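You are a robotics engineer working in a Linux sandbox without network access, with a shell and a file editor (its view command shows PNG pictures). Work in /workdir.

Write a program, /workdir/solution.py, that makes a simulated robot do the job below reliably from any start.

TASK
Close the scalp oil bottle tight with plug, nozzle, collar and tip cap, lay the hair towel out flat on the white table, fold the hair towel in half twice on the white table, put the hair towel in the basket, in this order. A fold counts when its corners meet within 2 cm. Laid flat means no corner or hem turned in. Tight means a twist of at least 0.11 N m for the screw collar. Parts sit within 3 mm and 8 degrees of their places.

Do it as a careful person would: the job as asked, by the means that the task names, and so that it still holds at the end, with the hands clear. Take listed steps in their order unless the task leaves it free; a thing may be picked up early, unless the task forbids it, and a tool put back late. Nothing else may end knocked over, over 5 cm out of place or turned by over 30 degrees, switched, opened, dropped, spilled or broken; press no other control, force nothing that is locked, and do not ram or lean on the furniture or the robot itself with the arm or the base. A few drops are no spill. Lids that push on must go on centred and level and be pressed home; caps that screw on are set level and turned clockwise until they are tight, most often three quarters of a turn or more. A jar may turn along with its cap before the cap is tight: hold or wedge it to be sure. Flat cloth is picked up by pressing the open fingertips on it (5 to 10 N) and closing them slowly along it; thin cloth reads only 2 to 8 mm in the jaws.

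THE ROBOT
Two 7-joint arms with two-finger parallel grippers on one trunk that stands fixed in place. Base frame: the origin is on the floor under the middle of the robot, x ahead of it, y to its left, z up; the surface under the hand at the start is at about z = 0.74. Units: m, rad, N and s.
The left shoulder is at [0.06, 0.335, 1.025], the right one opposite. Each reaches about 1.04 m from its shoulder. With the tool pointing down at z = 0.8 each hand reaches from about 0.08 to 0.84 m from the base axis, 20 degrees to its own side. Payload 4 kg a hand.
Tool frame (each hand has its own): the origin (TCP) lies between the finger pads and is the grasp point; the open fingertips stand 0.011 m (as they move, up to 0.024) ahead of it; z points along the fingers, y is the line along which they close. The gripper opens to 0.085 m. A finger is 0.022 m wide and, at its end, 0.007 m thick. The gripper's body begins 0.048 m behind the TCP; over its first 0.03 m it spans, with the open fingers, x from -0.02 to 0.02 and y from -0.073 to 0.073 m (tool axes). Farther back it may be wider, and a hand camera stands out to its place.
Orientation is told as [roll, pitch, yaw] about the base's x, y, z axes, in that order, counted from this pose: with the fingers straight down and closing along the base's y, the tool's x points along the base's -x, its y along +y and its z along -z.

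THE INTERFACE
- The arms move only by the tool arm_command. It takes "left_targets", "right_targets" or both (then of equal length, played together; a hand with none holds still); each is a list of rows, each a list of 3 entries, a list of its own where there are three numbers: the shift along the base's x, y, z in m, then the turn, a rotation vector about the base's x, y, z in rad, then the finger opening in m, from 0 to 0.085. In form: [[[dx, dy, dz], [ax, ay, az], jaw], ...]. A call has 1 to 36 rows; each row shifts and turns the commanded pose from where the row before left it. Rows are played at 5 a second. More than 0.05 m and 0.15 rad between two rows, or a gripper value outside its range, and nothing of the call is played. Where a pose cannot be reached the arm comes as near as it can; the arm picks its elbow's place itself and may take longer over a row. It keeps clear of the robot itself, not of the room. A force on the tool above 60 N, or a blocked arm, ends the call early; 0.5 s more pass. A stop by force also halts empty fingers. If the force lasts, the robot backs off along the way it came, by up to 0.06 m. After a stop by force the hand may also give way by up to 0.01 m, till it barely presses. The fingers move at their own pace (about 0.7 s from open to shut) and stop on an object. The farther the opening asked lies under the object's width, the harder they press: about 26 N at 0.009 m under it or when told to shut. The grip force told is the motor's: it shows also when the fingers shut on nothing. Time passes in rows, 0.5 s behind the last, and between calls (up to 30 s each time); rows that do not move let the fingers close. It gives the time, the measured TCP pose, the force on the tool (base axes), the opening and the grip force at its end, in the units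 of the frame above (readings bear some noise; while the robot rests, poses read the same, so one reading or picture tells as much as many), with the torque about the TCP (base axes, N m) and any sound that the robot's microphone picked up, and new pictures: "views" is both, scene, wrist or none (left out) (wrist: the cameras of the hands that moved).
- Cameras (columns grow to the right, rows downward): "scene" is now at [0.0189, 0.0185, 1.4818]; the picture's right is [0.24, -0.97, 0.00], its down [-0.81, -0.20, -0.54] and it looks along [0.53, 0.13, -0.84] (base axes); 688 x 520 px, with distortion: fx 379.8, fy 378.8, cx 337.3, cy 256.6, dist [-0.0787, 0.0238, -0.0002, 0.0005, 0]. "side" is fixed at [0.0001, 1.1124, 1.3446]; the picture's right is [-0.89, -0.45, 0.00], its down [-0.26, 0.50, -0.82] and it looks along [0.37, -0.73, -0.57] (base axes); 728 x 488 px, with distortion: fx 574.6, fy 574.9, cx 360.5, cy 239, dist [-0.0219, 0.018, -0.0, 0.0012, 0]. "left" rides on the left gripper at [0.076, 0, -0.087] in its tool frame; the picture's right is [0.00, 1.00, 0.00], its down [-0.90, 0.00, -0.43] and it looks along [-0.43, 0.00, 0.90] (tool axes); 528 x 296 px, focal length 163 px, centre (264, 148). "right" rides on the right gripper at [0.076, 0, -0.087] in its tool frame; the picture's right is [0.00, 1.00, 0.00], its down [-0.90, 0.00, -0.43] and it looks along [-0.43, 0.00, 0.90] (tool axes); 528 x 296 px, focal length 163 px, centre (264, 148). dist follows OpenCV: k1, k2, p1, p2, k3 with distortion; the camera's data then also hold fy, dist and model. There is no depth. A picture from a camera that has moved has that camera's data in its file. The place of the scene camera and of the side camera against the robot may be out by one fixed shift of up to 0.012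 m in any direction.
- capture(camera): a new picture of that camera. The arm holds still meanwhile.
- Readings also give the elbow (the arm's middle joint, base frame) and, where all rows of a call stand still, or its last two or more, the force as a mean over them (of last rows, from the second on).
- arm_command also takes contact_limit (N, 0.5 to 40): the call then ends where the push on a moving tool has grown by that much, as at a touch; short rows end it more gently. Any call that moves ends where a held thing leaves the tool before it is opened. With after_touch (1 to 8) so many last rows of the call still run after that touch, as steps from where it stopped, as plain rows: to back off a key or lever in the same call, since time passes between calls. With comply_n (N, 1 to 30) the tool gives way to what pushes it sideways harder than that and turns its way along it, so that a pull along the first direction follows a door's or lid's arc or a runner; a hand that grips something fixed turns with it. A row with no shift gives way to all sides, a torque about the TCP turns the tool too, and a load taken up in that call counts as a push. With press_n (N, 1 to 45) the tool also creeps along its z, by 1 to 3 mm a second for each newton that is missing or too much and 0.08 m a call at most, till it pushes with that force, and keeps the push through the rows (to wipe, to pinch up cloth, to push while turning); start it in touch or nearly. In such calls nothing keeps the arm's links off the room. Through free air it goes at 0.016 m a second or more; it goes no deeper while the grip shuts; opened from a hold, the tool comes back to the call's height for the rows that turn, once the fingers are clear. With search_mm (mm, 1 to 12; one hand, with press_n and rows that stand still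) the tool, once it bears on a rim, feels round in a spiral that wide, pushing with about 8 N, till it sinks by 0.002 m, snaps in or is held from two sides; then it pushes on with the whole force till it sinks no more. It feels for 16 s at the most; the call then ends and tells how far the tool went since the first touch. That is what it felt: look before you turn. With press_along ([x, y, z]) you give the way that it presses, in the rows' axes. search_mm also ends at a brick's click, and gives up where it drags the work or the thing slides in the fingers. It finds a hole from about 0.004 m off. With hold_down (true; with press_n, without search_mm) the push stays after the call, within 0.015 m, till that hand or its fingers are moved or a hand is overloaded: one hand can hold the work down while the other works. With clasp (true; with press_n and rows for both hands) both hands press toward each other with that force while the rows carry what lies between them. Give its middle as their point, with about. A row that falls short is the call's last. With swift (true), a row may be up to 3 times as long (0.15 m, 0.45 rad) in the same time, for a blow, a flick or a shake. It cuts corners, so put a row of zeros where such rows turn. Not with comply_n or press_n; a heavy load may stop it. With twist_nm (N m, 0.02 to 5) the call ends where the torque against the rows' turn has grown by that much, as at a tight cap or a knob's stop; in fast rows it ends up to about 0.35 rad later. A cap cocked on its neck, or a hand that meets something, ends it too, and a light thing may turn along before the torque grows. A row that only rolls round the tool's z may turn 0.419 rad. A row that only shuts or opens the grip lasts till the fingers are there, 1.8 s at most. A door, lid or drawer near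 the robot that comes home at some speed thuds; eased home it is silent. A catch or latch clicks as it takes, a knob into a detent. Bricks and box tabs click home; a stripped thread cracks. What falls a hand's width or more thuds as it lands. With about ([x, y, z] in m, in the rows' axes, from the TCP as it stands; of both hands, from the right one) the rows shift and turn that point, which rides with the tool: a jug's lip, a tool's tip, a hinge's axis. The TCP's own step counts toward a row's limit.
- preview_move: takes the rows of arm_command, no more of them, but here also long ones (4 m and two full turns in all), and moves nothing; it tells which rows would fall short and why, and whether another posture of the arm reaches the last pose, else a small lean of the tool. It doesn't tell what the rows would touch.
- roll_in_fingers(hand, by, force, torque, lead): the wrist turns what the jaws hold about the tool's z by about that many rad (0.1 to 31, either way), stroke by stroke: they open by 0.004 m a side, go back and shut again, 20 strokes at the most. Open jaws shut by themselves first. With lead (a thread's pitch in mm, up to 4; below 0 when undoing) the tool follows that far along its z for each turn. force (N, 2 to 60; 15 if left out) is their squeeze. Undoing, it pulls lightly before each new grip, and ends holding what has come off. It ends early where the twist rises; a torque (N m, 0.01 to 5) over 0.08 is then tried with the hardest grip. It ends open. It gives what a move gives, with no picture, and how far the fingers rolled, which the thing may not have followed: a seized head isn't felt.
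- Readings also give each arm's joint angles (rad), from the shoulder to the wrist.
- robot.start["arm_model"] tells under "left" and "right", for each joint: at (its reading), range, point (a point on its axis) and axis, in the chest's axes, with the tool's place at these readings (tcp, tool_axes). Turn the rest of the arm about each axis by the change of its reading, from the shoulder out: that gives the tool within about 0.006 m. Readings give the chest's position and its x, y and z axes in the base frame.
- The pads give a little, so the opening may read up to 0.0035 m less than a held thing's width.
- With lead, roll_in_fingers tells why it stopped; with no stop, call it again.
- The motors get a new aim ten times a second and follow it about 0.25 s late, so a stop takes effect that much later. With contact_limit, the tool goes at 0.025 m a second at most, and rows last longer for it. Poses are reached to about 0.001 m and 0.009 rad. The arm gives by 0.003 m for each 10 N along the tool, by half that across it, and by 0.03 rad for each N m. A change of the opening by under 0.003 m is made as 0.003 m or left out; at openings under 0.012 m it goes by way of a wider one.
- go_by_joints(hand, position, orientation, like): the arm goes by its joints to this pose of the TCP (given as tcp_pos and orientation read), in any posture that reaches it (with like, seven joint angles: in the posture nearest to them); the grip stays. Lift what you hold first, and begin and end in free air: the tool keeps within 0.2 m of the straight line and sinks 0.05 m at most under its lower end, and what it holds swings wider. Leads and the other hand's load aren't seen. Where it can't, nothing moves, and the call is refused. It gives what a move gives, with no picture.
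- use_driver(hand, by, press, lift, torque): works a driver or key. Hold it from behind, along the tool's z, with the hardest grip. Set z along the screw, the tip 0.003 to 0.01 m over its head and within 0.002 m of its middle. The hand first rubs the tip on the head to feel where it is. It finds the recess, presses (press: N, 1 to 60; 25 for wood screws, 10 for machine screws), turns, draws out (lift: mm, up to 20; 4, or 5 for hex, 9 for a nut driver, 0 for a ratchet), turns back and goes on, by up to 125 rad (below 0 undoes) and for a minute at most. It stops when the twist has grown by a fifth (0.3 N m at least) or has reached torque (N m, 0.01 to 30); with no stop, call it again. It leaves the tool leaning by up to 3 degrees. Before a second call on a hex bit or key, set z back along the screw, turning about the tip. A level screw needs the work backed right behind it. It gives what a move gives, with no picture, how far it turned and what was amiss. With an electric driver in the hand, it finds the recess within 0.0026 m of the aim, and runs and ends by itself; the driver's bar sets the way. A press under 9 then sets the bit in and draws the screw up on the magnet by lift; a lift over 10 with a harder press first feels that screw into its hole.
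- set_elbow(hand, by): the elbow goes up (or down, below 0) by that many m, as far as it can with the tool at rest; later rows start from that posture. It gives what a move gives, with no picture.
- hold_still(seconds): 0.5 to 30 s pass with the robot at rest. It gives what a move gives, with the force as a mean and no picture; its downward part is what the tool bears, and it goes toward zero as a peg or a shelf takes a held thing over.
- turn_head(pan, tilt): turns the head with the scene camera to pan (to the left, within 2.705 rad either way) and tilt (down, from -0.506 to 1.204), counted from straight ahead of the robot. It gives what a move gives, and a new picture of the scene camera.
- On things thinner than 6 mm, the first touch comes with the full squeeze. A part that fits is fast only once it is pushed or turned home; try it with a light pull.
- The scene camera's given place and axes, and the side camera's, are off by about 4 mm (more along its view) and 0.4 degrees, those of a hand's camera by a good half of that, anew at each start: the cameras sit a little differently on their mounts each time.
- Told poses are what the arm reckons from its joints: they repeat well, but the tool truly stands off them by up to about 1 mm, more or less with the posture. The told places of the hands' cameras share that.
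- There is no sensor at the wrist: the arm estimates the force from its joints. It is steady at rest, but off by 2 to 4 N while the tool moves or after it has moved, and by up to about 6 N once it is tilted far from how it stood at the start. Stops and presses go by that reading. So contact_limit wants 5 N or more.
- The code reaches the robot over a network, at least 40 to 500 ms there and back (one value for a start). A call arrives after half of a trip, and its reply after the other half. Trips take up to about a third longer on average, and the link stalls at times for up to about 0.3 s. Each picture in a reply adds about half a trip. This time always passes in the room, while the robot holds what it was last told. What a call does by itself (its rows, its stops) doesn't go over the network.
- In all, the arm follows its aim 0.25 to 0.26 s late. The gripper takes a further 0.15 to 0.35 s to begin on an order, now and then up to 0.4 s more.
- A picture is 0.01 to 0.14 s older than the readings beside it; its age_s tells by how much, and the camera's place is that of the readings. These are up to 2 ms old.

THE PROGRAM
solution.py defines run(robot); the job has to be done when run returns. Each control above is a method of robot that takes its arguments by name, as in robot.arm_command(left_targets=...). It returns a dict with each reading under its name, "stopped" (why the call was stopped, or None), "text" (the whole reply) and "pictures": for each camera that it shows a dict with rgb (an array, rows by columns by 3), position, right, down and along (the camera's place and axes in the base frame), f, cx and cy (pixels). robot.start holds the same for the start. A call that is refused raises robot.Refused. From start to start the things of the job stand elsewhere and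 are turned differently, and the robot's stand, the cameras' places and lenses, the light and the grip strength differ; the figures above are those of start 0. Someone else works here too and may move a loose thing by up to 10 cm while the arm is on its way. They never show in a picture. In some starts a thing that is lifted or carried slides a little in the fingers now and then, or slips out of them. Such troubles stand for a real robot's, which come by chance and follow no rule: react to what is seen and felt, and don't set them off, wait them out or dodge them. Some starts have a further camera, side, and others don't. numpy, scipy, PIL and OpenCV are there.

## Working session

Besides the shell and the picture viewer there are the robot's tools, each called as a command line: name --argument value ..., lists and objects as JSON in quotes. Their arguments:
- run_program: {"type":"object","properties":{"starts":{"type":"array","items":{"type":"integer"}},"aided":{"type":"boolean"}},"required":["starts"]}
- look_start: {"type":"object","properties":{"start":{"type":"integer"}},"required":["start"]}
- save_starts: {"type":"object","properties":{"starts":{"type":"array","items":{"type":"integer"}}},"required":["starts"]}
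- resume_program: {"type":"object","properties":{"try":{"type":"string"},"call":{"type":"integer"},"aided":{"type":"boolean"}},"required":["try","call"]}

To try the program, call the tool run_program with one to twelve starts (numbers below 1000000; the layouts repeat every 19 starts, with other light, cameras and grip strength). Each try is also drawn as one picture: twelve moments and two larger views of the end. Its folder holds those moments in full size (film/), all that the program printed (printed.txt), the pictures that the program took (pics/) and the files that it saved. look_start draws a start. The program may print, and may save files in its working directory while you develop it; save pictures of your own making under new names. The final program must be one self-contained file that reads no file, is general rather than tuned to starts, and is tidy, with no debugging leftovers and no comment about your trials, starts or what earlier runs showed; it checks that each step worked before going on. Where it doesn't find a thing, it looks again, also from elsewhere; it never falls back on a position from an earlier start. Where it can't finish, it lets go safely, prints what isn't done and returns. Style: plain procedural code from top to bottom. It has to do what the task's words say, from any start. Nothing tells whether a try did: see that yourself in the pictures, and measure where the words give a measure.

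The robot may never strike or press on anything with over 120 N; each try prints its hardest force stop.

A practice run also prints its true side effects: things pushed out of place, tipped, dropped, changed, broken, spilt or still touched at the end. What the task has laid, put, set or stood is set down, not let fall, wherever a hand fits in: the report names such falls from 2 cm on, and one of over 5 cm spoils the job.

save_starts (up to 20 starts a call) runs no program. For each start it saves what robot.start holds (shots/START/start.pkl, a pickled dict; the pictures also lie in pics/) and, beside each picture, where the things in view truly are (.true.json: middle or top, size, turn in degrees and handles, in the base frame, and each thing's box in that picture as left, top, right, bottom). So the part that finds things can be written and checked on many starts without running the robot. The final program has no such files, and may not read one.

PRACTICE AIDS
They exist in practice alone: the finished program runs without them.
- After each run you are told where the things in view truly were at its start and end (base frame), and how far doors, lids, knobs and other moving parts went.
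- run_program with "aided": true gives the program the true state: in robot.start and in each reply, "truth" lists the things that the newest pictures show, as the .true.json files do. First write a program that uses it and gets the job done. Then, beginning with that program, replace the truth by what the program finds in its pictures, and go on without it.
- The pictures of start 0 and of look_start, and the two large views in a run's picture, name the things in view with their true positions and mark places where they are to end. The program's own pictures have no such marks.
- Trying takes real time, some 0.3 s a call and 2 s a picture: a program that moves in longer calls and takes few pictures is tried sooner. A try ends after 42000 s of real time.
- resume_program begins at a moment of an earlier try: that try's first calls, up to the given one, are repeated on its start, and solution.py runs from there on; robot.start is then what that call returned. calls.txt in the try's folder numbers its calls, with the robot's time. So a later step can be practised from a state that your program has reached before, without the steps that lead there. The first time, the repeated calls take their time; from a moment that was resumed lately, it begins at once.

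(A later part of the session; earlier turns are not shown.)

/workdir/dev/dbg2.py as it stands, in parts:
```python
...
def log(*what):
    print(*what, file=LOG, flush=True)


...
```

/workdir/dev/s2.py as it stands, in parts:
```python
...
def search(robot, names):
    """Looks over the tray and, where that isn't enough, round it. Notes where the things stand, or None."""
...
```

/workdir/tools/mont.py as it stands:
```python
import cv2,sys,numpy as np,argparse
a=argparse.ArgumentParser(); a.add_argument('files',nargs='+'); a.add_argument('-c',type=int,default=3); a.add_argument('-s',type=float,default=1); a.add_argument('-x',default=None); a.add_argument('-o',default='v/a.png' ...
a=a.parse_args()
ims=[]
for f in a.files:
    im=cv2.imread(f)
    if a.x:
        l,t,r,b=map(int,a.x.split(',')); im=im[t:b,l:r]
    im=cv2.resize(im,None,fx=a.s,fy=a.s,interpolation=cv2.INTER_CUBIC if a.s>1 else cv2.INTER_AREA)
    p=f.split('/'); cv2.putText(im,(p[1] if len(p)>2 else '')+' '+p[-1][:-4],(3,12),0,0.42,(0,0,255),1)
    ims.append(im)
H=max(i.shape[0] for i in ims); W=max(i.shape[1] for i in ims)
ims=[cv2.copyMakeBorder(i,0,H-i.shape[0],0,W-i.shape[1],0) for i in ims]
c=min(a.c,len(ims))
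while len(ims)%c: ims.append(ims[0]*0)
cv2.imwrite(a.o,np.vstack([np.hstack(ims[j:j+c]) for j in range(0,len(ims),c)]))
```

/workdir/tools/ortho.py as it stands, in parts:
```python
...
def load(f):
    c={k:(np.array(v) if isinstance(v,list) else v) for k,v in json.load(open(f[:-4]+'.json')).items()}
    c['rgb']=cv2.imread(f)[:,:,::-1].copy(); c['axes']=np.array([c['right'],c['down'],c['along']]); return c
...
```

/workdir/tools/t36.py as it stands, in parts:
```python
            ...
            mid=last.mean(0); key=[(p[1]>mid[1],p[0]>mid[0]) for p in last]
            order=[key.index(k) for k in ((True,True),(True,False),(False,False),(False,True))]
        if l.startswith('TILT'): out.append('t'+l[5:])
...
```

View /workdir/v/a.png

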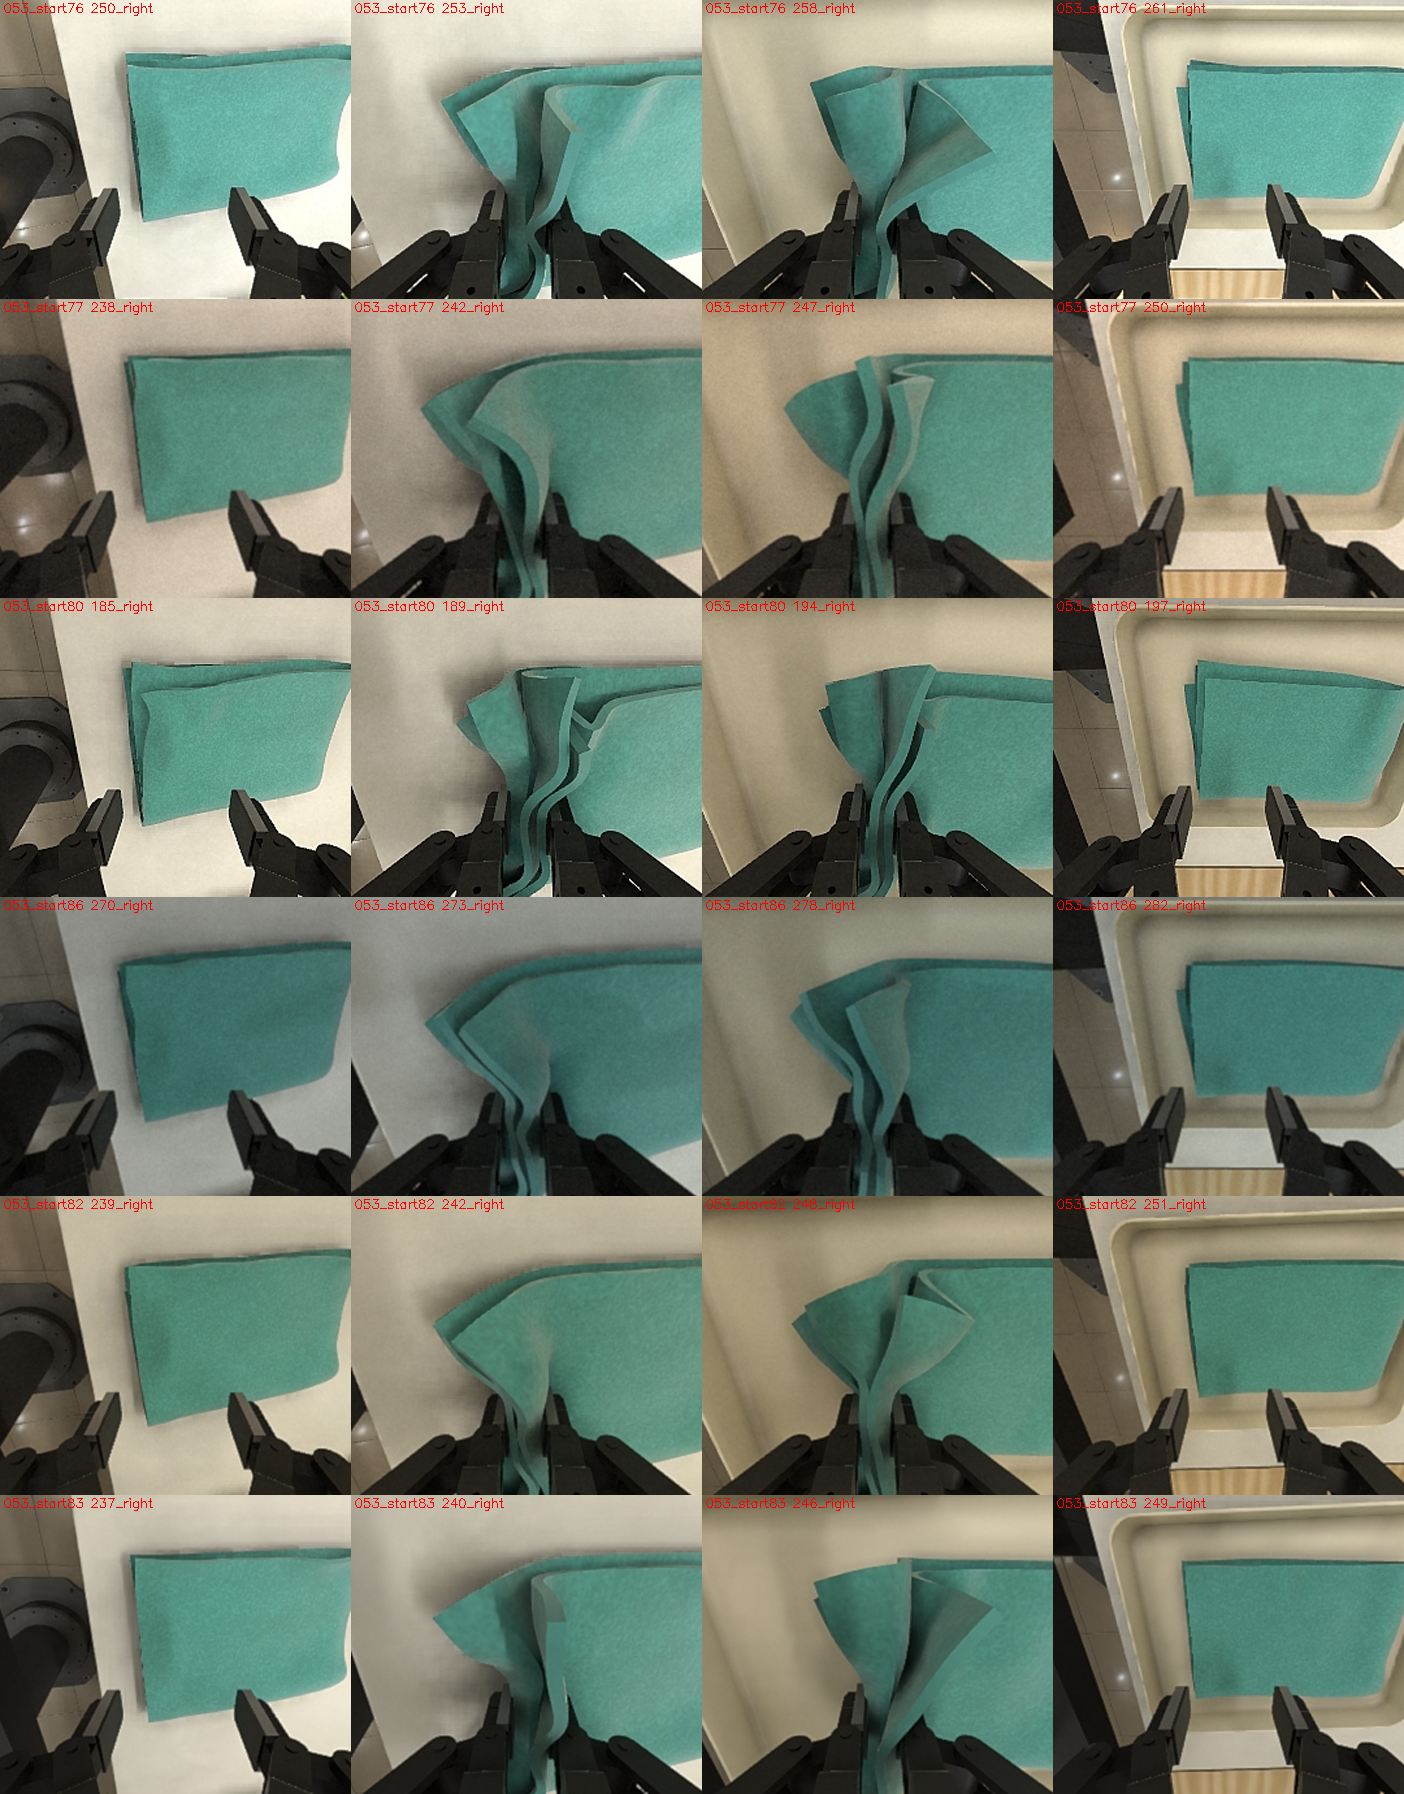

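```bash
cd /workdir; sed -i "s/            order=\[key.index(k) for k in ((True,True),(True,False),(False,False),(False,True))\]/&; acts.append('o'+''.join(map(str,order)))/" tools/t36.py; for r in 052 053; do python3 tools/t36.py $r | grep -E "^[0-9]" | sed -E 's/D[12]\[[^ ]*//g' | cut -c1-150; done; grep -E "^TIP|look |pinched" runs/053_start76/log.txt | sed -n '18,44p' | cut -c1-170
```

```text
57 12 0.012 0.03 T D N? L FLAT@185 o2103 STOP   
58 17 0.009 0.03 T D N? STOP L FLAT@184 o2103   
60 8 0.012 0.024 T D N? L FLAT@177 o2103   
61 14 0.012 0.03 T D N? L FLAT@180 o2103   SPOILT 
63 16 0.012 0.03 T D N? D STOP MISSED D STOP MISSED T D N? STOP L FLAT@344 o2103  T D N? L FLAT@563 o1230 CAP 
65 8 0.012 0.024 T D STOP N? D STOP RECOVER T D N? L FLAT@357 o1230   CAP STOP 
66 1 0.009 0.024 T D N? D N L FLAT@261 o2103   CAP STOP 
67 3 0.009 0.024 T D STOP N? L FLAT@176 o2103   
69 13 0.009 0.03 T D N? L N L FLAT@266 o2103 STOP   CAP STOP 
70 13 0.009 0.03 T D N? D MISSED STOP STOP D STOP MISSED T D N? L FLAT@342 o3012   CAP 
72 15 0.009 0.03 T D N? L FLAT@198 o2103   
74 18 0.012 0.03 T D N? L FLAT@179 o2103   SPOILT 
75 1 T D N? L FLAT@175 o2103  T D N? T T D N? T T D N? L FLAT@704 o0321   T T CAP STOP 
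76 3 T D N? STOP L FLAT@183 o2103   T T T T T D STOP N? L N FLAT@651 o0321   
77 2 T D N? L FLAT@182 o2103   T T T T T D N? L FLAT@610 o0321   
78 1 T D T D N? L FLAT@250 o2103  T T T T T T D STOP N? L N L N? CAP 
79 1 T D N? L FLAT@187 o2103   T T T T D T T T D T D T STOP D STOP N? CAP 
80 2 T D N? L FLAT@168 o2103   T D N? L FLAT@410 o3012   
81 0 T D N? STOP L N FLAT@223 o2103   T T T T T T T D N? L FLAT@762 o2103 CAP 
82 1 T D STOP N? L FLAT@184 o2103   T T T T T D L N FLAT@592 o2103   
83 1 T D N? STOP L FLAT@166 o2103   T T T T D N? L N FLAT@566 o0321   
84 3 T D T D N? L FLAT@252 o2103   T T T D N? L FLAT@586 o3012  T T T T CAP STOP 
85 3 T D N? L FLAT@182 o2103   T T T T T D N? T T D N? L FLAT@765 o0321   CAP 
86 0 T D STOP N? L FLAT@177 o2103   T T T T T D STOP N? L N L FLAT@684 o2103   
pinched t 237.7 r 2718 r [0.37, 0.0266, 0.7714, -0.0259, 0.1189, -0.0051] F [2.7, -3.8, 11.4] w 0.0084 22.0
   look 7 257.7 [[349, 294, 756], [346, 295, 748], [346, 281, 743], [361, 281, 761]] 0.27 top 0.774
   look 8 263.9 [[349, 294, 756], [346, 295, 748], [346, 281, 743], [361, 281, 761]] 0.27 top 0.774
TIP [0.351 0.291]
pinched t 275.8 r 3043 l [0.3828, 0.2615, 0.7769, -3.8832, -0.0033, -0.0065] F [0.1, 0.2, 8.4] w 0.008 21.9
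   look 9 308.3 [[766, 275, 777], [665, 182, 743], [619, 234, 743], [770, 259, 777]] 0.29 top 0.789
TIP [0.487 0.135]
pinched t 319.0 r 3435 l [0.5305, 0.1399, 0.7704, -2.945, -0.0016, -0.0075] F [2.3, 0.1, 8.7] w 0.0088 22.6
   look 10 353.5 [[456, 142, 743], [631, 225, 743], [685, 235, 743], [487, 95, 743]] 0.34 top 0.779
TIP [0.463 0.146]
pinched t 364.2 r 3908 l [0.5072, 0.1435, 0.7705, -3.1872, 0.0015, -0.0121] F [0.8, 1.3, 8.5] w 0.0104 22.8
   look 11 399.1 [[774, 300, 757], [574, 240, 743], [496, 184, 743], [745, 300, 743]] 0.36 top 0.782
TIP [0.534 0.04 ]
pinched t 413.4 r 4389 l [0.5509, 0.0783, 0.7721, -5.1152, 0.0012, -0.0049] F [-0.6, 2.1, 8.3] w 0.0068 18.9
   look 12 442.6 [[404, 117, 760], [576, 208, 743], [682, 186, 762], [494, 100, 750]] 0.36 top 0.78
TIP [0.405 0.119]
pinched t 453.1 r 4724 l [0.4475, 0.1266, 0.7674, -2.951, 0.0033, -0.0065] F [0.0, 1.8, 9.6] w 0.008 20.9
   look 13 487.9 [[782, 289, 762], [503, 270, 747], [369, -63, 743], [436, 113, 743]] 0.55 top 0.773
pinched t 504.2 r 5203 l [0.7543, 0.2697, 0.7642, -2.63, 0.0044, -0.0078] F [-1.5, 1.6, 7.6] w 0.0068 14.4
pinched t 504.2 r 5203 r [0.4088, -0.0298, 0.7679, -2.412, 0.0099, -0.0006] F [1.0, -1.3, 8.6] w 0.0068 8.5
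   look 14 526.2 [[780, 276, 753], [509, 349, 748], [327, -26, 765], [357, 252, 754]] 0.54 top 0.768
pinched t 535.7 r 5467 l [0.3677, 0.2259, 0.7672, -1.689, -0.0034, -0.0117] F [3.4, -0.6, 7.9] w 0.006 12.8
pinched t 535.7 r 5467 r [0.3527, 0.0006, 0.7644, -2.212, 0.0084, -0.0038] F [1.7, -1.5, 7.5] w 0.006 13.4
   look 15 562.1 [[786, 219, 743], [744, -53, 787], [342, -36, 769], [331, 242, 748]] 0.93 top 0.787
pinched t 580.4 r 5910 l [0.7591, 0.2082, 0.7682, -3.3229, -0.0344, -0.2041] F [-1.1, -1.1, 7.9] w 0.0048 22.4
pinched t 580.4 r 5910 r [0.3594, 0.2367, 0.7679, -3.1922, 0.0027, -0.0051] F [1.2, -2.7, 8.4] w 0.0052 16.9
   look 16 609.6 [[777, 282, 743], [786, -12, 743], [328, -9, 743], [331, 280, 747]] 0.98 top 0.749
```

```bash
cd /workdir; grep -E "PINCHED F2|LANDED F2|LEFT F2|^FLAT|^FOLD1|shape\? [12]|^AIM|^TILT" runs/053_start77/log.txt runs/053_start86/log.txt | cut -c1-200 | sed 's/runs.053_start//'; grep -n "capture" runs/053_start77/calls.txt runs/053_start86/calls.txt | cut -c1-100; ls runs/053_start77/pics/*_right.png | wc -l
```

```text
77/log.txt:FLAT 181.9
77/log.txt:AIM [0.3905 0.0466] 0.023
77/log.txt:FOLD1 225.1
77/log.txt:shape? 1 [0.226 0.298 0.22  0.305] 0.0062
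77/log.txt:TILT 0.06
77/log.txt:   PINCHED F2 tcp [377.0, -71.0, 773.0] w 0.0064 238.8 [[349, -67, 768], [350, 191, 747], [350, 176, 743], [358, -72, 767]] 0.46 top 0.78
77/log.txt:AIM [0.461  0.1624] -0.002
77/log.txt:   LANDED F2 tcp [376.0, 162.0, 783.0] w 0.0059 246.9 [[347, 165, 778], [346, 197, 751], [346, 182, 743], [356, 161, 778]] 0.26 top 0.795
77/log.txt:   LEFT F2 tcp [375.0, 179.0, 880.0] w 0.0473 251.8 [[350, 194, 755], [348, 196, 748], [348, 181, 743], [356, 185, 761]] 0.27 top 0.773
77/log.txt:shape? 2 [0.227 0.148 0.221 0.157] 0.0064
77/log.txt:FLAT 609.9
77/log.txt:AIM [0.3917 0.0471] 0.029
77/log.txt:FOLD1 649.8
77/log.txt:shape? 1 [0.224 0.296 0.219 0.306] 0.0061
77/log.txt:TILT 0.11
77/log.txt:   PINCHED F2 tcp [379.0, -74.0, 771.0] w 0.0095 663.5 [[357, 179, 743], [362, -75, 758], [353, -67, 766], [354, 193, 747]] 0.46 top 0.782
77/log.txt:AIM [0.4617 0.1587] 0.005
77/log.txt:   LANDED F2 tcp [375.0, 157.0, 784.0] w 0.0073 671.7 [[350, 179, 743], [358, 155, 772], [349, 159, 778], [345, 192, 750]] 0.25 top 0.795
77/log.txt:   LEFT F2 tcp [374.0, 174.0, 880.0] w 0.0476 676.3 [[349, 180, 743], [352, 194, 760], [349, 198, 754], [346, 194, 747]] 0.26 top 0.774
77/log.txt:shape? 2 [0.235 0.15  0.226 0.153] 0.0068
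77/log.txt:shape? 2 [0.233 0.063 0.228 0.073] 0.0108
77/log.txt:shape? 2 [0.223 0.15  0.231 0.148] 0.01
86/log.txt:FLAT 176.9
86/log.txt:AIM [0.3877 0.1937] 0.006
86/log.txt:FOLD1 216.2
86/log.txt:shape? 1 [0.224 0.298 0.219 0.305] 0.0058
86/log.txt:TILT 0.06
86/log.txt:   PINCHED F2 tcp [374.0, 77.0, 773.0] w 0.0065 229.9 [[349, 81, 765], [345, 334, 748], [345, 323, 743], [360, 74, 750]] 0.46 top 0.777
86/log.txt:AIM [0.4531 0.3065] 0.007
86/log.txt:   LANDED F2 tcp [367.0, 306.0, 785.0] w 0.0051 238.4 [[342, 308, 778], [339, 337, 749], [339, 325, 743], [353, 303, 762]] 0.26 top 0.789
86/log.txt:   LEFT F2 tcp [367.0, 326.0, 880.0] w 0.0491 243.1 [[342, 339, 755], [341, 337, 749], [341, 325, 743], [350, 335, 768]] 0.27 top 0.771
86/log.txt:shape? 2 [0.229 0.15  0.217 0.158] 0.0083
86/log.txt:FLAT 683.7
86/log.txt:AIM [0.3889 0.1919] 0.002
86/log.txt:FOLD1 723.6
86/log.txt:shape? 1 [0.225 0.297 0.22  0.306] 0.0048
86/log.txt:TILT 0.11
86/log.txt:   PINCHED F2 tcp [375.0, 74.0, 771.0] w 0.0081 737.5 [[348, 79, 764], [353, 339, 749], [353, 327, 743], [359, 72, 763]] 0.45 top 0.781
86/log.txt:AIM [0.4541 0.3021] -0.007
86/log.txt:   LANDED F2 tcp [368.0, 302.0, 785.0] w 0.0065 745.7 [[341, 303, 777], [340, 327, 753], [339, 315, 743], [352, 300, 778]] 0.26 top 0.795
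86/log.txt:   LEFT F2 tcp [366.0, 319.0, 879.0] w 0.0464 750.5 [[343, 336, 754], [341, 330, 748], [341, 317, 743], [349, 334, 760]] 0.27 top 0.773
86/log.txt:shape? 2 [0.233 0.154 0.221 0.155] 0.0076
86/log.txt:shape? 2 [0.234 0.071 0.223 0.081] 0.0117
86/log.txt:shape? 2 [0.224 0.149 0.232 0.149] 0.0111
runs/053_start77/calls.txt:64:64 238.9 s capture
runs/053_start77/calls.txt:68:68 247.1 s capture
runs/053_start77/calls.txt:71:71 252.0 s capture
runs/053_start77/calls.txt:184:184 663.7 s capture
runs/053_start77/calls.txt:188:188 671.9 s capture
runs/053_start77/calls.txt:191:191 676.5 s capture
runs/053_start77/calls.txt:198:198 701.4 s capture
runs/053_start77/calls.txt:203:203 716.0 s capture
runs/053_start77/calls.txt:206:206 720.5 s capture
runs/053_start86/calls.txt:65:65 230.0 s capture
runs/053_start86/calls.txt:69:69 238.6 s capture
runs/053_start86/calls.txt:72:72 243.2 s capture
runs/053_start86/calls.txt:212:212 737.7 s capture
runs/053_start86/calls.txt:216:216 745.9 s capture
runs/053_start86/calls.txt:219:219 750.6 s capture
runs/053_start86/calls.txt:226:226 773.3 s capture
runs/053_start86/calls.txt:231:231 787.6 s capture
runs/053_start86/calls.txt:234:234 792.5 s capture
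48
```

```bash
cd /workdir; cat > tools/t37.py <<'E'
import sys,glob,json,re,numpy as np
# picture files for log tags
run=sys.argv[1]; tag=sys.argv[2]
for s in sys.argv[3:]:
    d='runs/%s_start%s'%(run,s)
    caps=[l.split() for l in open(d+'/calls.txt') if 'capture' in l]
    n=[l for l in open(d+'/log.txt') if re.search(r'(PINCHED|LANDED|LEFT) \w+ tcp',l)]
    js=[]
    for f in sorted(glob.glob(d+'/pics/*_right.json')):
        j=json.load(open(f)); js.append((f,j))
    for l in n:
        if ' %s tcp'%tag in l:
            t=np.array(json.loads(re.search(r'tcp (\[.*?\])',l).group(1)))/1000
            clock=float(re.search(r'w [\d.]+ ([\d.]+)',l).group(1))
            k=[c for c in caps if abs(float(c[1])-clock)<.6][0]
            print(k[0],end=' ')
    print(); print([f[-14:-11] for f,j in js]); print(js[-1][1].keys())
E
python3 tools/t37.py 053 F2 77
```

```text
64 68 71 184 188 191 
['000', '001', '003', '019', '021', '033', '035', '050', '054', '068', '070', '077', '079', '083', '085', '089', '091', '093', '097', '098', '100', '114', '128', '142', '156', '170', '171', '181', '182', '193', '197', '209', '210', '217', '218', '222', '223', '227', '229', '231', '234', '235', '237', '238', '242', '247', '250', '251']
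dict_keys(['position', 'right', 'down', 'along', 'f', 'cx', 'cy', 'age_s'])
```

```bash
cd /workdir; P=runs/053_start77/pics; python3 tools/mont.py $P/079_right.png $P/083_right.png $P/089_right.png $P/091_right.png $P/223_right.png $P/227_right.png $P/231_right.png $P/234_right.png  -c 4 -s 1.3 -x 130,20,400,250; python3 - <<'E'
import json,glob
for f in sorted(glob.glob('/workdir/runs/053_start77/pics/*_right.json'))[10:]:
    j=json.load(open(f)); print(f[-14:-11],[round(v,3) for v in j['position']],end='; ')
E
```

```text
070 [0.34, -0.003, 0.935]; 077 [0.605, -0.01, 1.019]; 079 [0.548, -0.011, 1.001]; 083 [0.536, -0.315, 1.107]; 085 [0.299, -0.1, 0.937]; 089 [0.301, -0.076, 0.859]; 091 [0.301, 0.028, 0.952]; 093 [0.3, 0.163, 0.87]; 097 [0.3, 0.181, 0.967]; 098 [0.536, -0.314, 1.106]; 100 [0.535, -0.314, 1.107]; 114 [0.536, -0.314, 1.107]; 128 [0.536, -0.313, 1.107]; 142 [0.536, -0.313, 1.108]; 156 [0.536, -0.315, 1.107]; 170 [0.536, -0.314, 1.107]; 171 [0.437, -0.056, 0.935]; 181 [0.536, -0.315, 1.106]; 182 [0.403, -0.036, 0.938]; 193 [0.536, -0.314, 1.108]; 197 [0.437, 0.132, 0.938]; 209 [0.535, -0.313, 1.107]; 210 [0.339, -0.004, 0.936]; 217 [0.605, -0.009, 1.019]; 218 [0.548, -0.009, 1.002]; 222 [0.537, -0.315, 1.107]; 223 [0.304, -0.104, 0.937]; 227 [0.303, -0.084, 0.856]; 229 [0.301, 0.027, 0.952]; 231 [0.299, 0.157, 0.87]; 234 [0.3, 0.174, 0.968]; 235 [0.536, -0.315, 1.106]; 237 [0.612, -0.284, 1.167]; 238 [0.34, 0.195, 0.935]; 242 [0.372, 0.199, 0.857]; 247 [0.452, -0.213, 0.89]; 250 [0.438, -0.213, 0.987]; 251 [0.62, -0.288, 1.167]; 
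```

View /workdir/v/a.png

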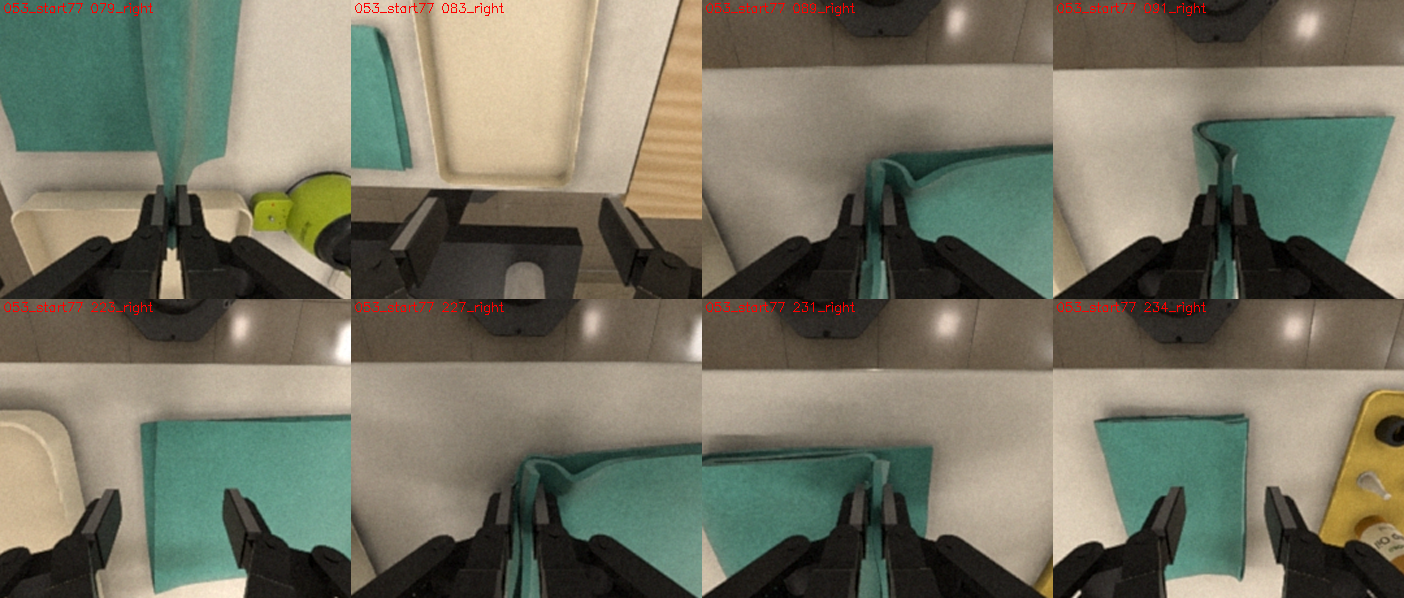

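```bash
cd /workdir; python3 - <<'E'
import json,glob,cv2,numpy as np
rows=[]
for s in (76,77,82,83,86):
    ims=[]
    fs=sorted(glob.glob('/workdir/runs/053_start%d/pics/*_right.json'%s))
    for i,f in enumerate(fs):
        j=json.load(open(f))
        if abs(j['position'][2]-.869)<.004 and j['right'][1]**2>.9:
            for g,box in ((fs[i-2],(200,100,330,200)),(f,(150,100,330,200)),(fs[i+1],(160,60,340,160))):
                im=cv2.imread(g[:-4]+'png'); l,t,r,b=box; im=im[t:b,l:r]
                im=(im*(200/np.percentile(im[...,1],90))).clip(0,255).astype(np.uint8)
                ims.append(cv2.resize(im,None,fx=1.6,fy=1.6,interpolation=cv2.INTER_CUBIC))
    print(s,len(ims))
    rows.append(np.hstack(ims))
cv2.imwrite('v/a.png',np.vstack(rows))
E
```

```text
76 6
77 6
82 6
83 6
86 6
```

View /workdir/v/a.png

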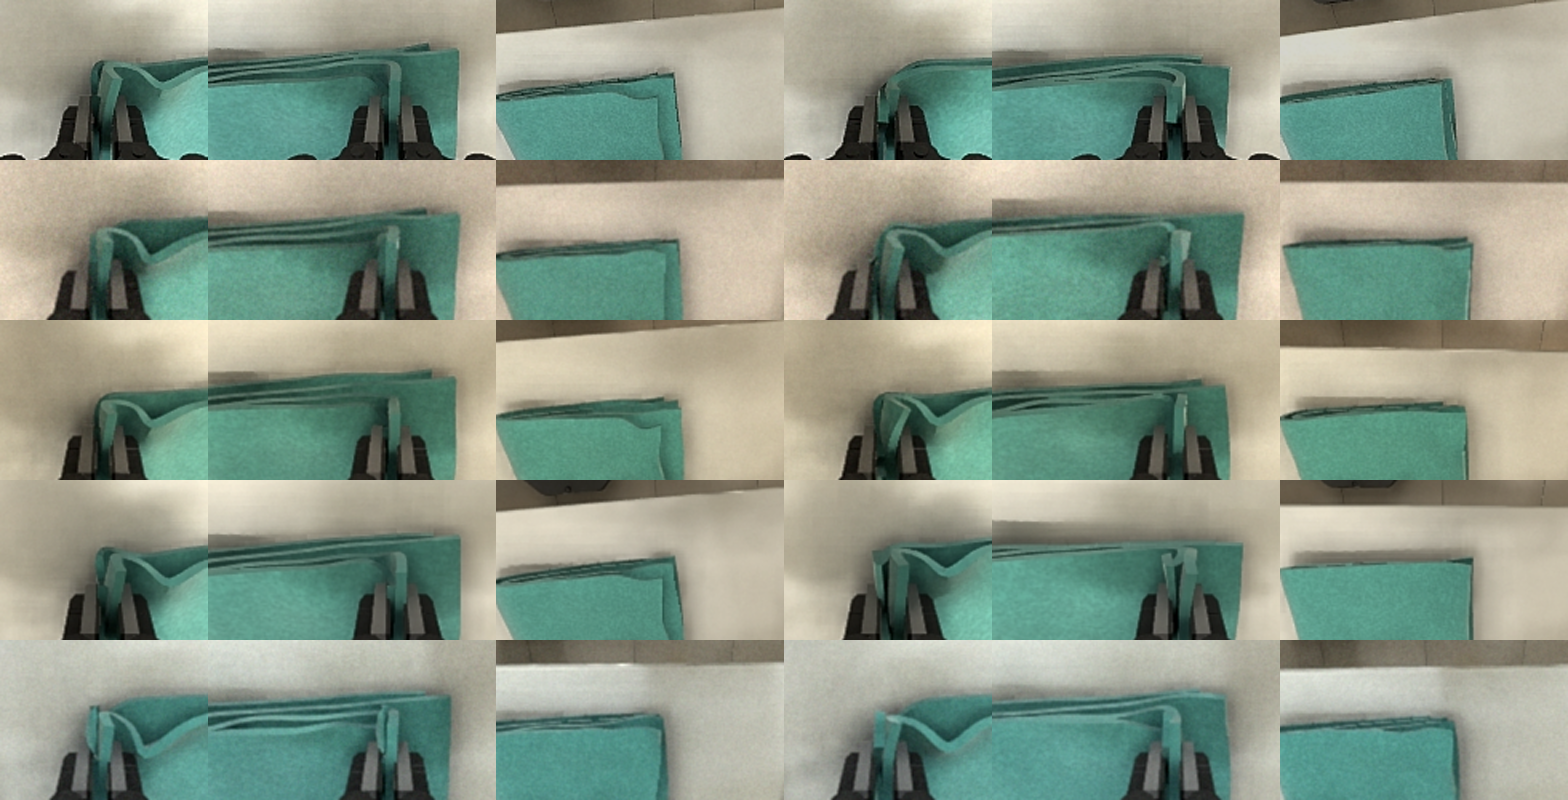

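```bash
cd /workdir; for s in 75 76 77 80 82 83 85 86 79 84; do echo "== $s"; grep -B3 -E "^FOLD[12]|^FLAT" runs/053_start$s/log.txt | grep -E "look |^FOLD|^FLAT" | sed -E 's/.*\]\] /   /' | tr '\n' ' '; echo; grep -A3 "^TILT" runs/053_start$s/log.txt | grep "^pinched" | cut -c1-140; done
```

```text
== 75
   1.0 top 0.748 FLAT 174.7    0.53 top 0.76 FOLD1 213.6    1.0 top 0.761 FLAT 703.6    0.53 top 0.755 FOLD1 742.3    0.27 top 0.776 FOLD2 774.4 
pinched t 755.9 r 7763 l [0.5549, -0.0271, 0.7686, -3.1548, 0.1009, -0.0083] F [-0.3, -3.8, 10.1] w 0.009 22.3
== 76
   1.0 top 0.755 FLAT 182.6    0.53 top 0.758 FOLD1 223.4    0.27 top 0.774 FOLD2 257.7    1.0 top 0.749 FLAT 651.3    0.53 top 0.758 FOLD1 691.5    0.27 top 0.775 FOLD2 725.3 
pinched t 237.7 r 2718 l [0.5418, 0.0252, 0.7682, -3.1619, 0.1129, -0.0073] F [-1.1, -3.3, 10.8] w 0.0096 22.2
pinched t 706.1 r 7341 l [0.5431, 0.0256, 0.7688, -3.167, 0.0579, -0.0065] F [-0.4, -1.5, 10.2] w 0.0096 22.5
== 77
   1.0 top 0.75 FLAT 181.9    0.52 top 0.759 FOLD1 225.1    0.27 top 0.773 FOLD2 257.8    1.0 top 0.751 FLAT 609.9    0.51 top 0.754 FOLD1 649.8    0.26 top 0.774 FOLD2 682.3 
pinched t 238.8 r 2837 l [0.5477, -0.0758, 0.769, -3.1559, 0.0569, -0.0098] F [-0.6, -0.7, 11.3] w 0.0073 28.5
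pinched t 663.5 r 7122 l [0.552, -0.0735, 0.7685, -3.1358, 0.103, -0.0034] F [-0.1, -3.5, 10.8] w 0.0076 35.2
== 80
   0.99 top 0.75 FLAT 167.7    0.52 top 0.757 FOLD1 210.2    0.27 top 0.775 FOLD2 243.3    1.0 top 0.751 FLAT 410.5    0.52 top 0.762 FOLD1 450.1    0.27 top 0.77 FOLD2 483.9 
pinched t 224.0 r 2636 l [0.5499, 0.073, 0.7688, -3.148, 0.064, -0.0074] F [-1.5, -1.0, 11.1] w 0.0099 20.1
pinched t 464.5 r 4708 l [0.5469, 0.0715, 0.7684, -3.1602, 0.105, -0.002] F [-0.3, -2.8, 11.3] w 0.0091 22.8
== 82
   0.99 top 0.75 FLAT 183.9    0.54 top 0.756 FOLD1 221.4    0.27 top 0.775 FOLD2 252.3    1.0 top 0.748 FLAT 591.9    0.52 top 0.758 FOLD1 633.0    0.26 top 0.775 FOLD2 663.6 
pinched t 234.9 r 2496 l [0.5533, 0.0239, 0.7693, -3.18, 0.1098, -0.0082] F [-0.2, -2.0, 10.3] w 0.0079 36.2
pinched t 646.1 r 6606 l [0.5521, 0.0258, 0.7694, -3.147, 0.052, -0.0073] F [0.8, -1.2, 10.4] w 0.0073 28.6
== 83
   1.0 top 0.748 FLAT 166.0    0.52 top 0.756 FOLD1 203.4    0.27 top 0.775 FOLD2 233.9    1.0 top 0.748 FLAT 566.3    0.52 top 0.76 FOLD1 603.2    0.27 top 0.777 FOLD2 634.3 
pinched t 216.5 r 2604 l [0.4959, 0.0216, 0.7688, -3.1679, 0.1078, -0.0079] F [1.8, -3.0, 9.1] w 0.008 33.2
pinched t 616.8 r 6795 l [0.5033, 0.0257, 0.769, -3.1421, 0.061, -0.002] F [1.8, -2.8, 10.7] w 0.0077 27.7
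== 85
   1.0 top 0.75 FLAT 182.2    0.53 top 0.758 FOLD1 221.8    0.27 top 0.773 FOLD2 256.0    0.99 top 0.755 FLAT 764.8    0.52 top 0.76 FOLD1 803.8    0.26 top 0.775 FOLD2 836.5 
pinched t 236.4 r 2433 l [0.5499, -0.0305, 0.7683, -3.1891, 0.1078, -0.0071] F [-0.4, -2.0, 11.8] w 0.0096 25.4
pinched t 817.5 r 8188 l [0.5572, -0.0273, 0.7686, -3.1831, 0.0538, -0.0052] F [-1.0, -1.0, 11.5] w 0.0088 23.3
== 86
   1.0 top 0.749 FLAT 176.9    0.53 top 0.755 FOLD1 216.2    0.27 top 0.771 FOLD2 248.7    0.99 top 0.748 FLAT 683.7    0.53 top 0.755 FOLD1 723.6    0.27 top 0.773 FOLD2 756.1 
pinched t 229.9 r 2471 l [0.546, 0.0718, 0.7689, -3.1539, 0.0539, -0.0097] F [-1.1, -1.3, 11.7] w 0.0057 31.5
pinched t 737.5 r 7515 l [0.5465, 0.0706, 0.7687, -3.1518, 0.1049, -0.0081] F [-0.9, -3.5, 11.1] w 0.0084 34.4
== 79
   1.0 top 0.751 FLAT 186.8    0.52 top 0.762 FOLD1 229.1    0.27 top 0.777 FOLD2 264.0 
pinched t 243.6 r 2566 l [0.5567, -0.0279, 0.7681, -3.1328, 0.103, -0.0031] F [-0.1, -1.8, 10.9] w 0.0077 35.5
== 84
   1.0 top 0.751 FLAT 252.5    0.52 top 0.759 FOLD1 294.0    0.27 top 0.775 FOLD2 329.3    1.0 top 0.751 FLAT 586.4    0.52 top 0.758 FOLD1 630.1 
pinched t 308.7 r 3396 l [0.555, -0.0261, 0.7686, -3.1669, 0.0998, -0.0075] F [-0.4, -3.6, 10.2] w 0.0081 32.8
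```

```bash
cd /workdir; python3 - <<'E'
import json,glob,cv2,numpy as np
rows=[]
for s in (76,77,82,83,86):
    ims=[]
    fs=sorted(glob.glob('/workdir/runs/053_start%d/pics/*_left.json'%s))
    for i,f in enumerate(fs):
        j=json.load(open(f))
        if abs(j['position'][2]-1.067)<.004 and abs(j['right'][0])>.9:
            im=cv2.imread(f[:-4]+'png'); im=im[25:145,175:355]
            im=(im*(200/np.percentile(im[...,1],90))).clip(0,255).astype(np.uint8)
            g=im[...,1].astype(float); m=np.median(g[40:80,60:120]); g=((g-m)*3.5+128).clip(0,255).astype(np.uint8)
            ims.append(cv2.resize(g,None,fx=1.7,fy=1.7,interpolation=cv2.INTER_CUBIC))
    print(s,len(ims))
    rows.append(np.vstack(ims[:2]))
cv2.imwrite('v/a.png',np.hstack(rows))
E
```

```text
76 2
77 2
82 2
83 2
86 2
```

View /workdir/v/a.png

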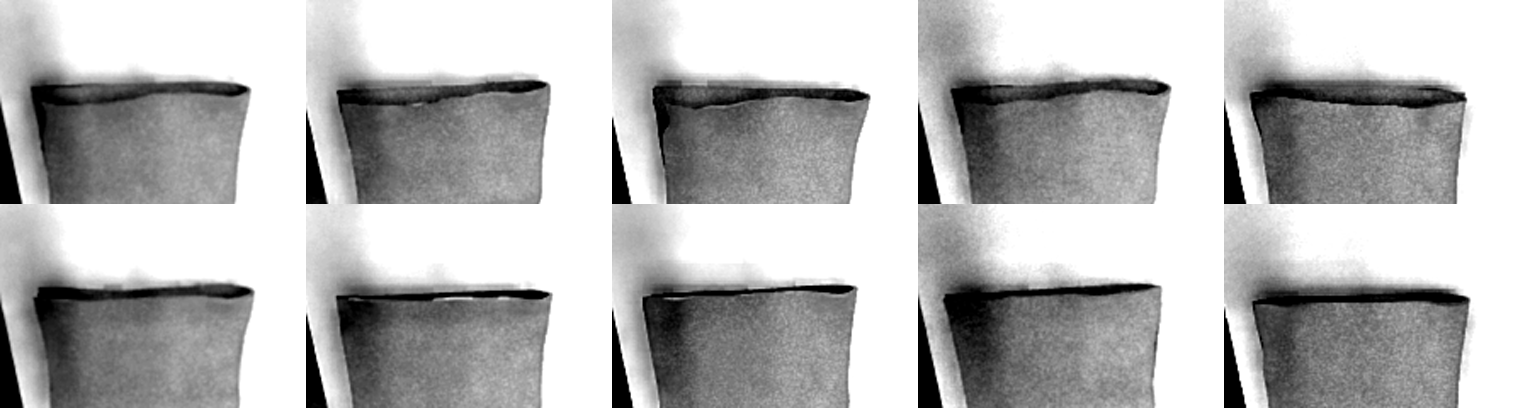

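```bash
cd /workdir; grep -E "^ACTION|look [0-9]" runs/053_start78/log.txt | cut -c1-130 | tail -n +10 | paste - - | cut -c1-170; python3 tools/mont.py $(ls runs/053_start78/look*.png | tail -n +9 | head -15) -c 5 -s 0.7
```

```text
ACTION hem 0.0 False 0.07 0.026	   look 6 203.6 [[314, 8, 756], [284, 284, 743], [740, 282, 743], [634, 85, 743]] 0.86 top 0.771
ACTION hem -1.6 True 0.024 0.002	   look 7 250.3 [[276, 43, 743], [281, 338, 743], [734, 326, 749], [732, 40, 743]] 1.0 top 0.749
   look 8 291.5 [[300, 44, 749], [297, 333, 747], [295, 325, 743], [303, 31, 746]] 0.51 top 0.754	   look 9 293.3 [[300, 44, 749], [297, 333, 747], [295, 325, 743], [303,
   look 10 294.6 [[300, 44, 749], [297, 333, 747], [295, 325, 743], [303, 31, 746]] 0.51 top 0.754	ACTION tip
   look 11 333.4 [[681, 205, 743], [406, 196, 743], [427, 170, 743], [633, 268, 743]] 0.32 top 0.782	ACTION tip
   look 12 377.5 [[567, 303, 743], [737, 329, 749], [714, 359, 743], [594, 227, 743]] 0.35 top 0.782	ACTION tip
   look 13 420.8 [[661, 277, 744], [456, 123, 750], [439, 127, 743], [601, 257, 742]] 0.35 top 0.773	ACTION tip
   look 14 465.8 [[462, 245, 743], [714, 335, 756], [658, 341, 758], [567, 222, 743]] 0.36 top 0.776	ACTION tip
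   look 15 509.2 [[657, 204, 751], [416, 189, 757], [362, 172, 745], [582, 236, 743]] 0.36 top 0.779	ACTION tip
   look 16 554.0 [[327, -9, 779], [309, 214, 743], [724, 347, 752], [564, 259, 743]] 0.54 top 0.779	ACTION diagonal
   look 17 592.0 [[281, 57, 779], [331, 287, 753], [743, 340, 743], [506, 428, 750]] 0.54 top 0.779	ACTION hem 0.0 False 0.091 0.037
   look 18 633.0 [[304, 31, 768], [285, 282, 753], [734, 260, 743], [668, 197, 748]] 0.67 top 0.783	ACTION hem -1.6 True 0.035 0.003
   look 19 682.7 [[296, 34, 743], [288, 326, 754], [734, 315, 747], [673, 62, 743]] 0.9 top 0.795	ACTION hem 0.0 True 0.02 0.009
   look 20 718.3 [[286, 25, 743], [281, 316, 744], [733, 298, 746], [691, 7, 750]] 0.92 top 0.793	ACTION hem -1.6 True 0.021 0.001
   look 21 764.5 [[310, 116, 743], [278, 331, 744], [725, 327, 743], [667, 85, 743]] 0.87 top 0.798	ACTION hem 0.0 False 0.065 0.049
```

View /workdir/v/a.png

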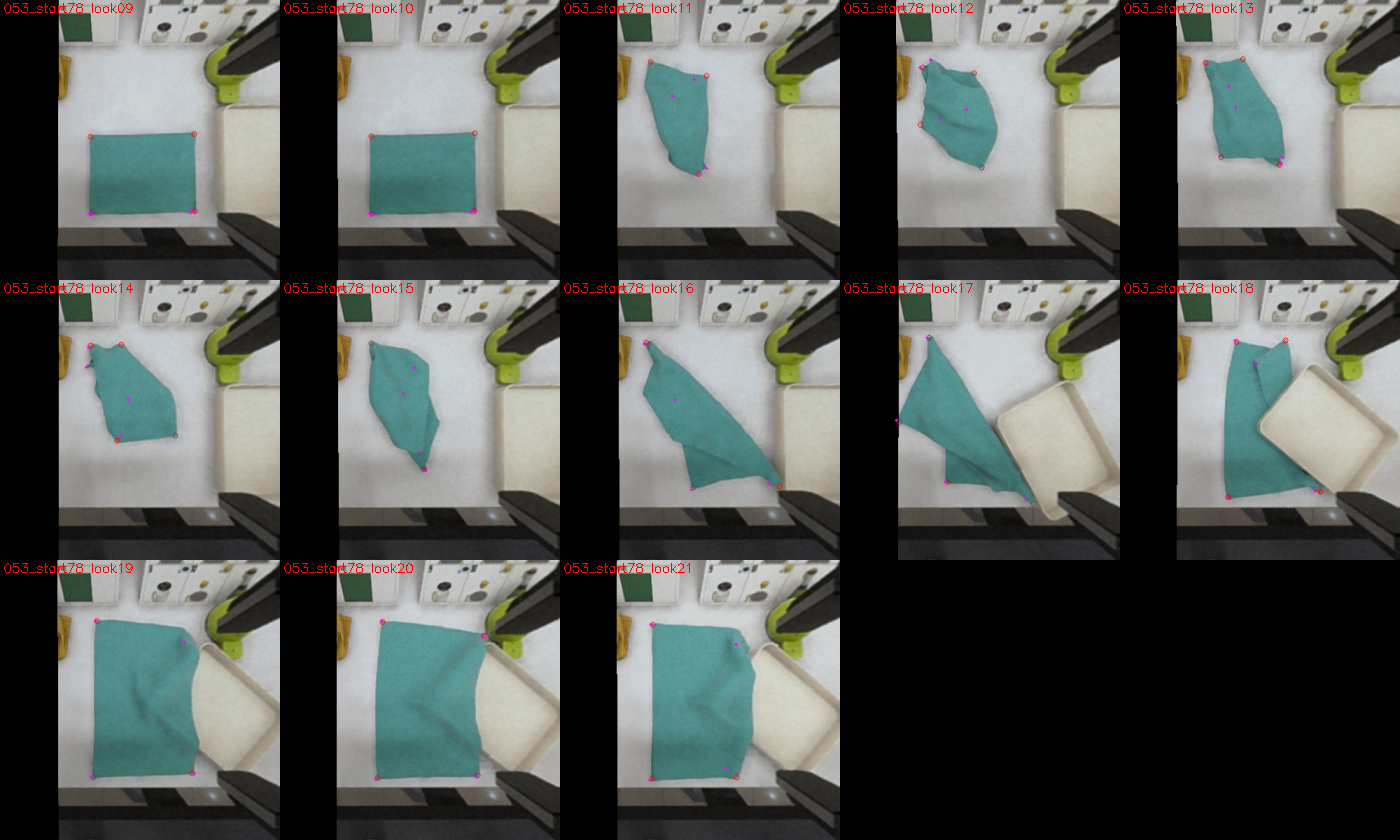

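```bash
cd /workdir; for s in 78 84; do grep -E "^ACTION|   quad" runs/053_start$s/log.txt | head -8 | sed -E 's/.*tips/tips/' | cut -c1-220; done; python3 tools/mont.py runs/053_start78/look0[1-5].png runs/053_start84/look0[1-5].png runs/053_start75/look0[1-5].png -c 5 -s 0.7
```

```text
tips [([0.508, 0.113], 1.44), ([0.578, 0.175], 1.7), ([0.597, 0.28], 1.52), ([0.347, 0.281], 1.2)] hems []
ACTION tip
tips [([0.273, 0.079], 1.65), ([0.732, 0.319], 0.96)] hems []
ACTION diagonal
tips [([0.279, 0.021], 0.85), ([0.736, 0.332], 0.84), ([0.532, 0.341], 1.89), ([0.318, 0.284], 2.13)] hems [(-1.6, 0.142)]
ACTION tip
tips [([0.251, 0.081], 1.5), ([0.648, 0.124], 1.81), ([0.723, 0.349], 1.08)] hems [(2.8, 0.094)]
ACTION diagonal
tips [([0.558, 0.013], 1.44), ([0.626, 0.072], 1.7), ([0.647, 0.179], 1.52), ([0.395, 0.182], 1.24)] hems []
ACTION tip
tips [([0.378, -0.068], 1.89), ([0.665, 0.016], 1.83), ([0.782, 0.237], 1.1), ([0.34, 0.003], 1.72)] hems [(0.5, 0.225)]
ACTION diagonal
tips [([0.35, -0.079], 1.77), ([0.766, 0.193], 0.66), ([0.543, 0.166], 1.97), ([0.364, 0.109], 2.2), ([0.29, -0.029], 1.74)] hems [(0.9, 0.225)]
ACTION tip
tips [([0.394, -0.099], 2.17), ([0.677, 0.017], 2.0), ([0.773, 0.239], 1.04), ([0.324, -0.055], 1.76)] hems [(1.0, 0.231)]
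ACTION diagonal
```

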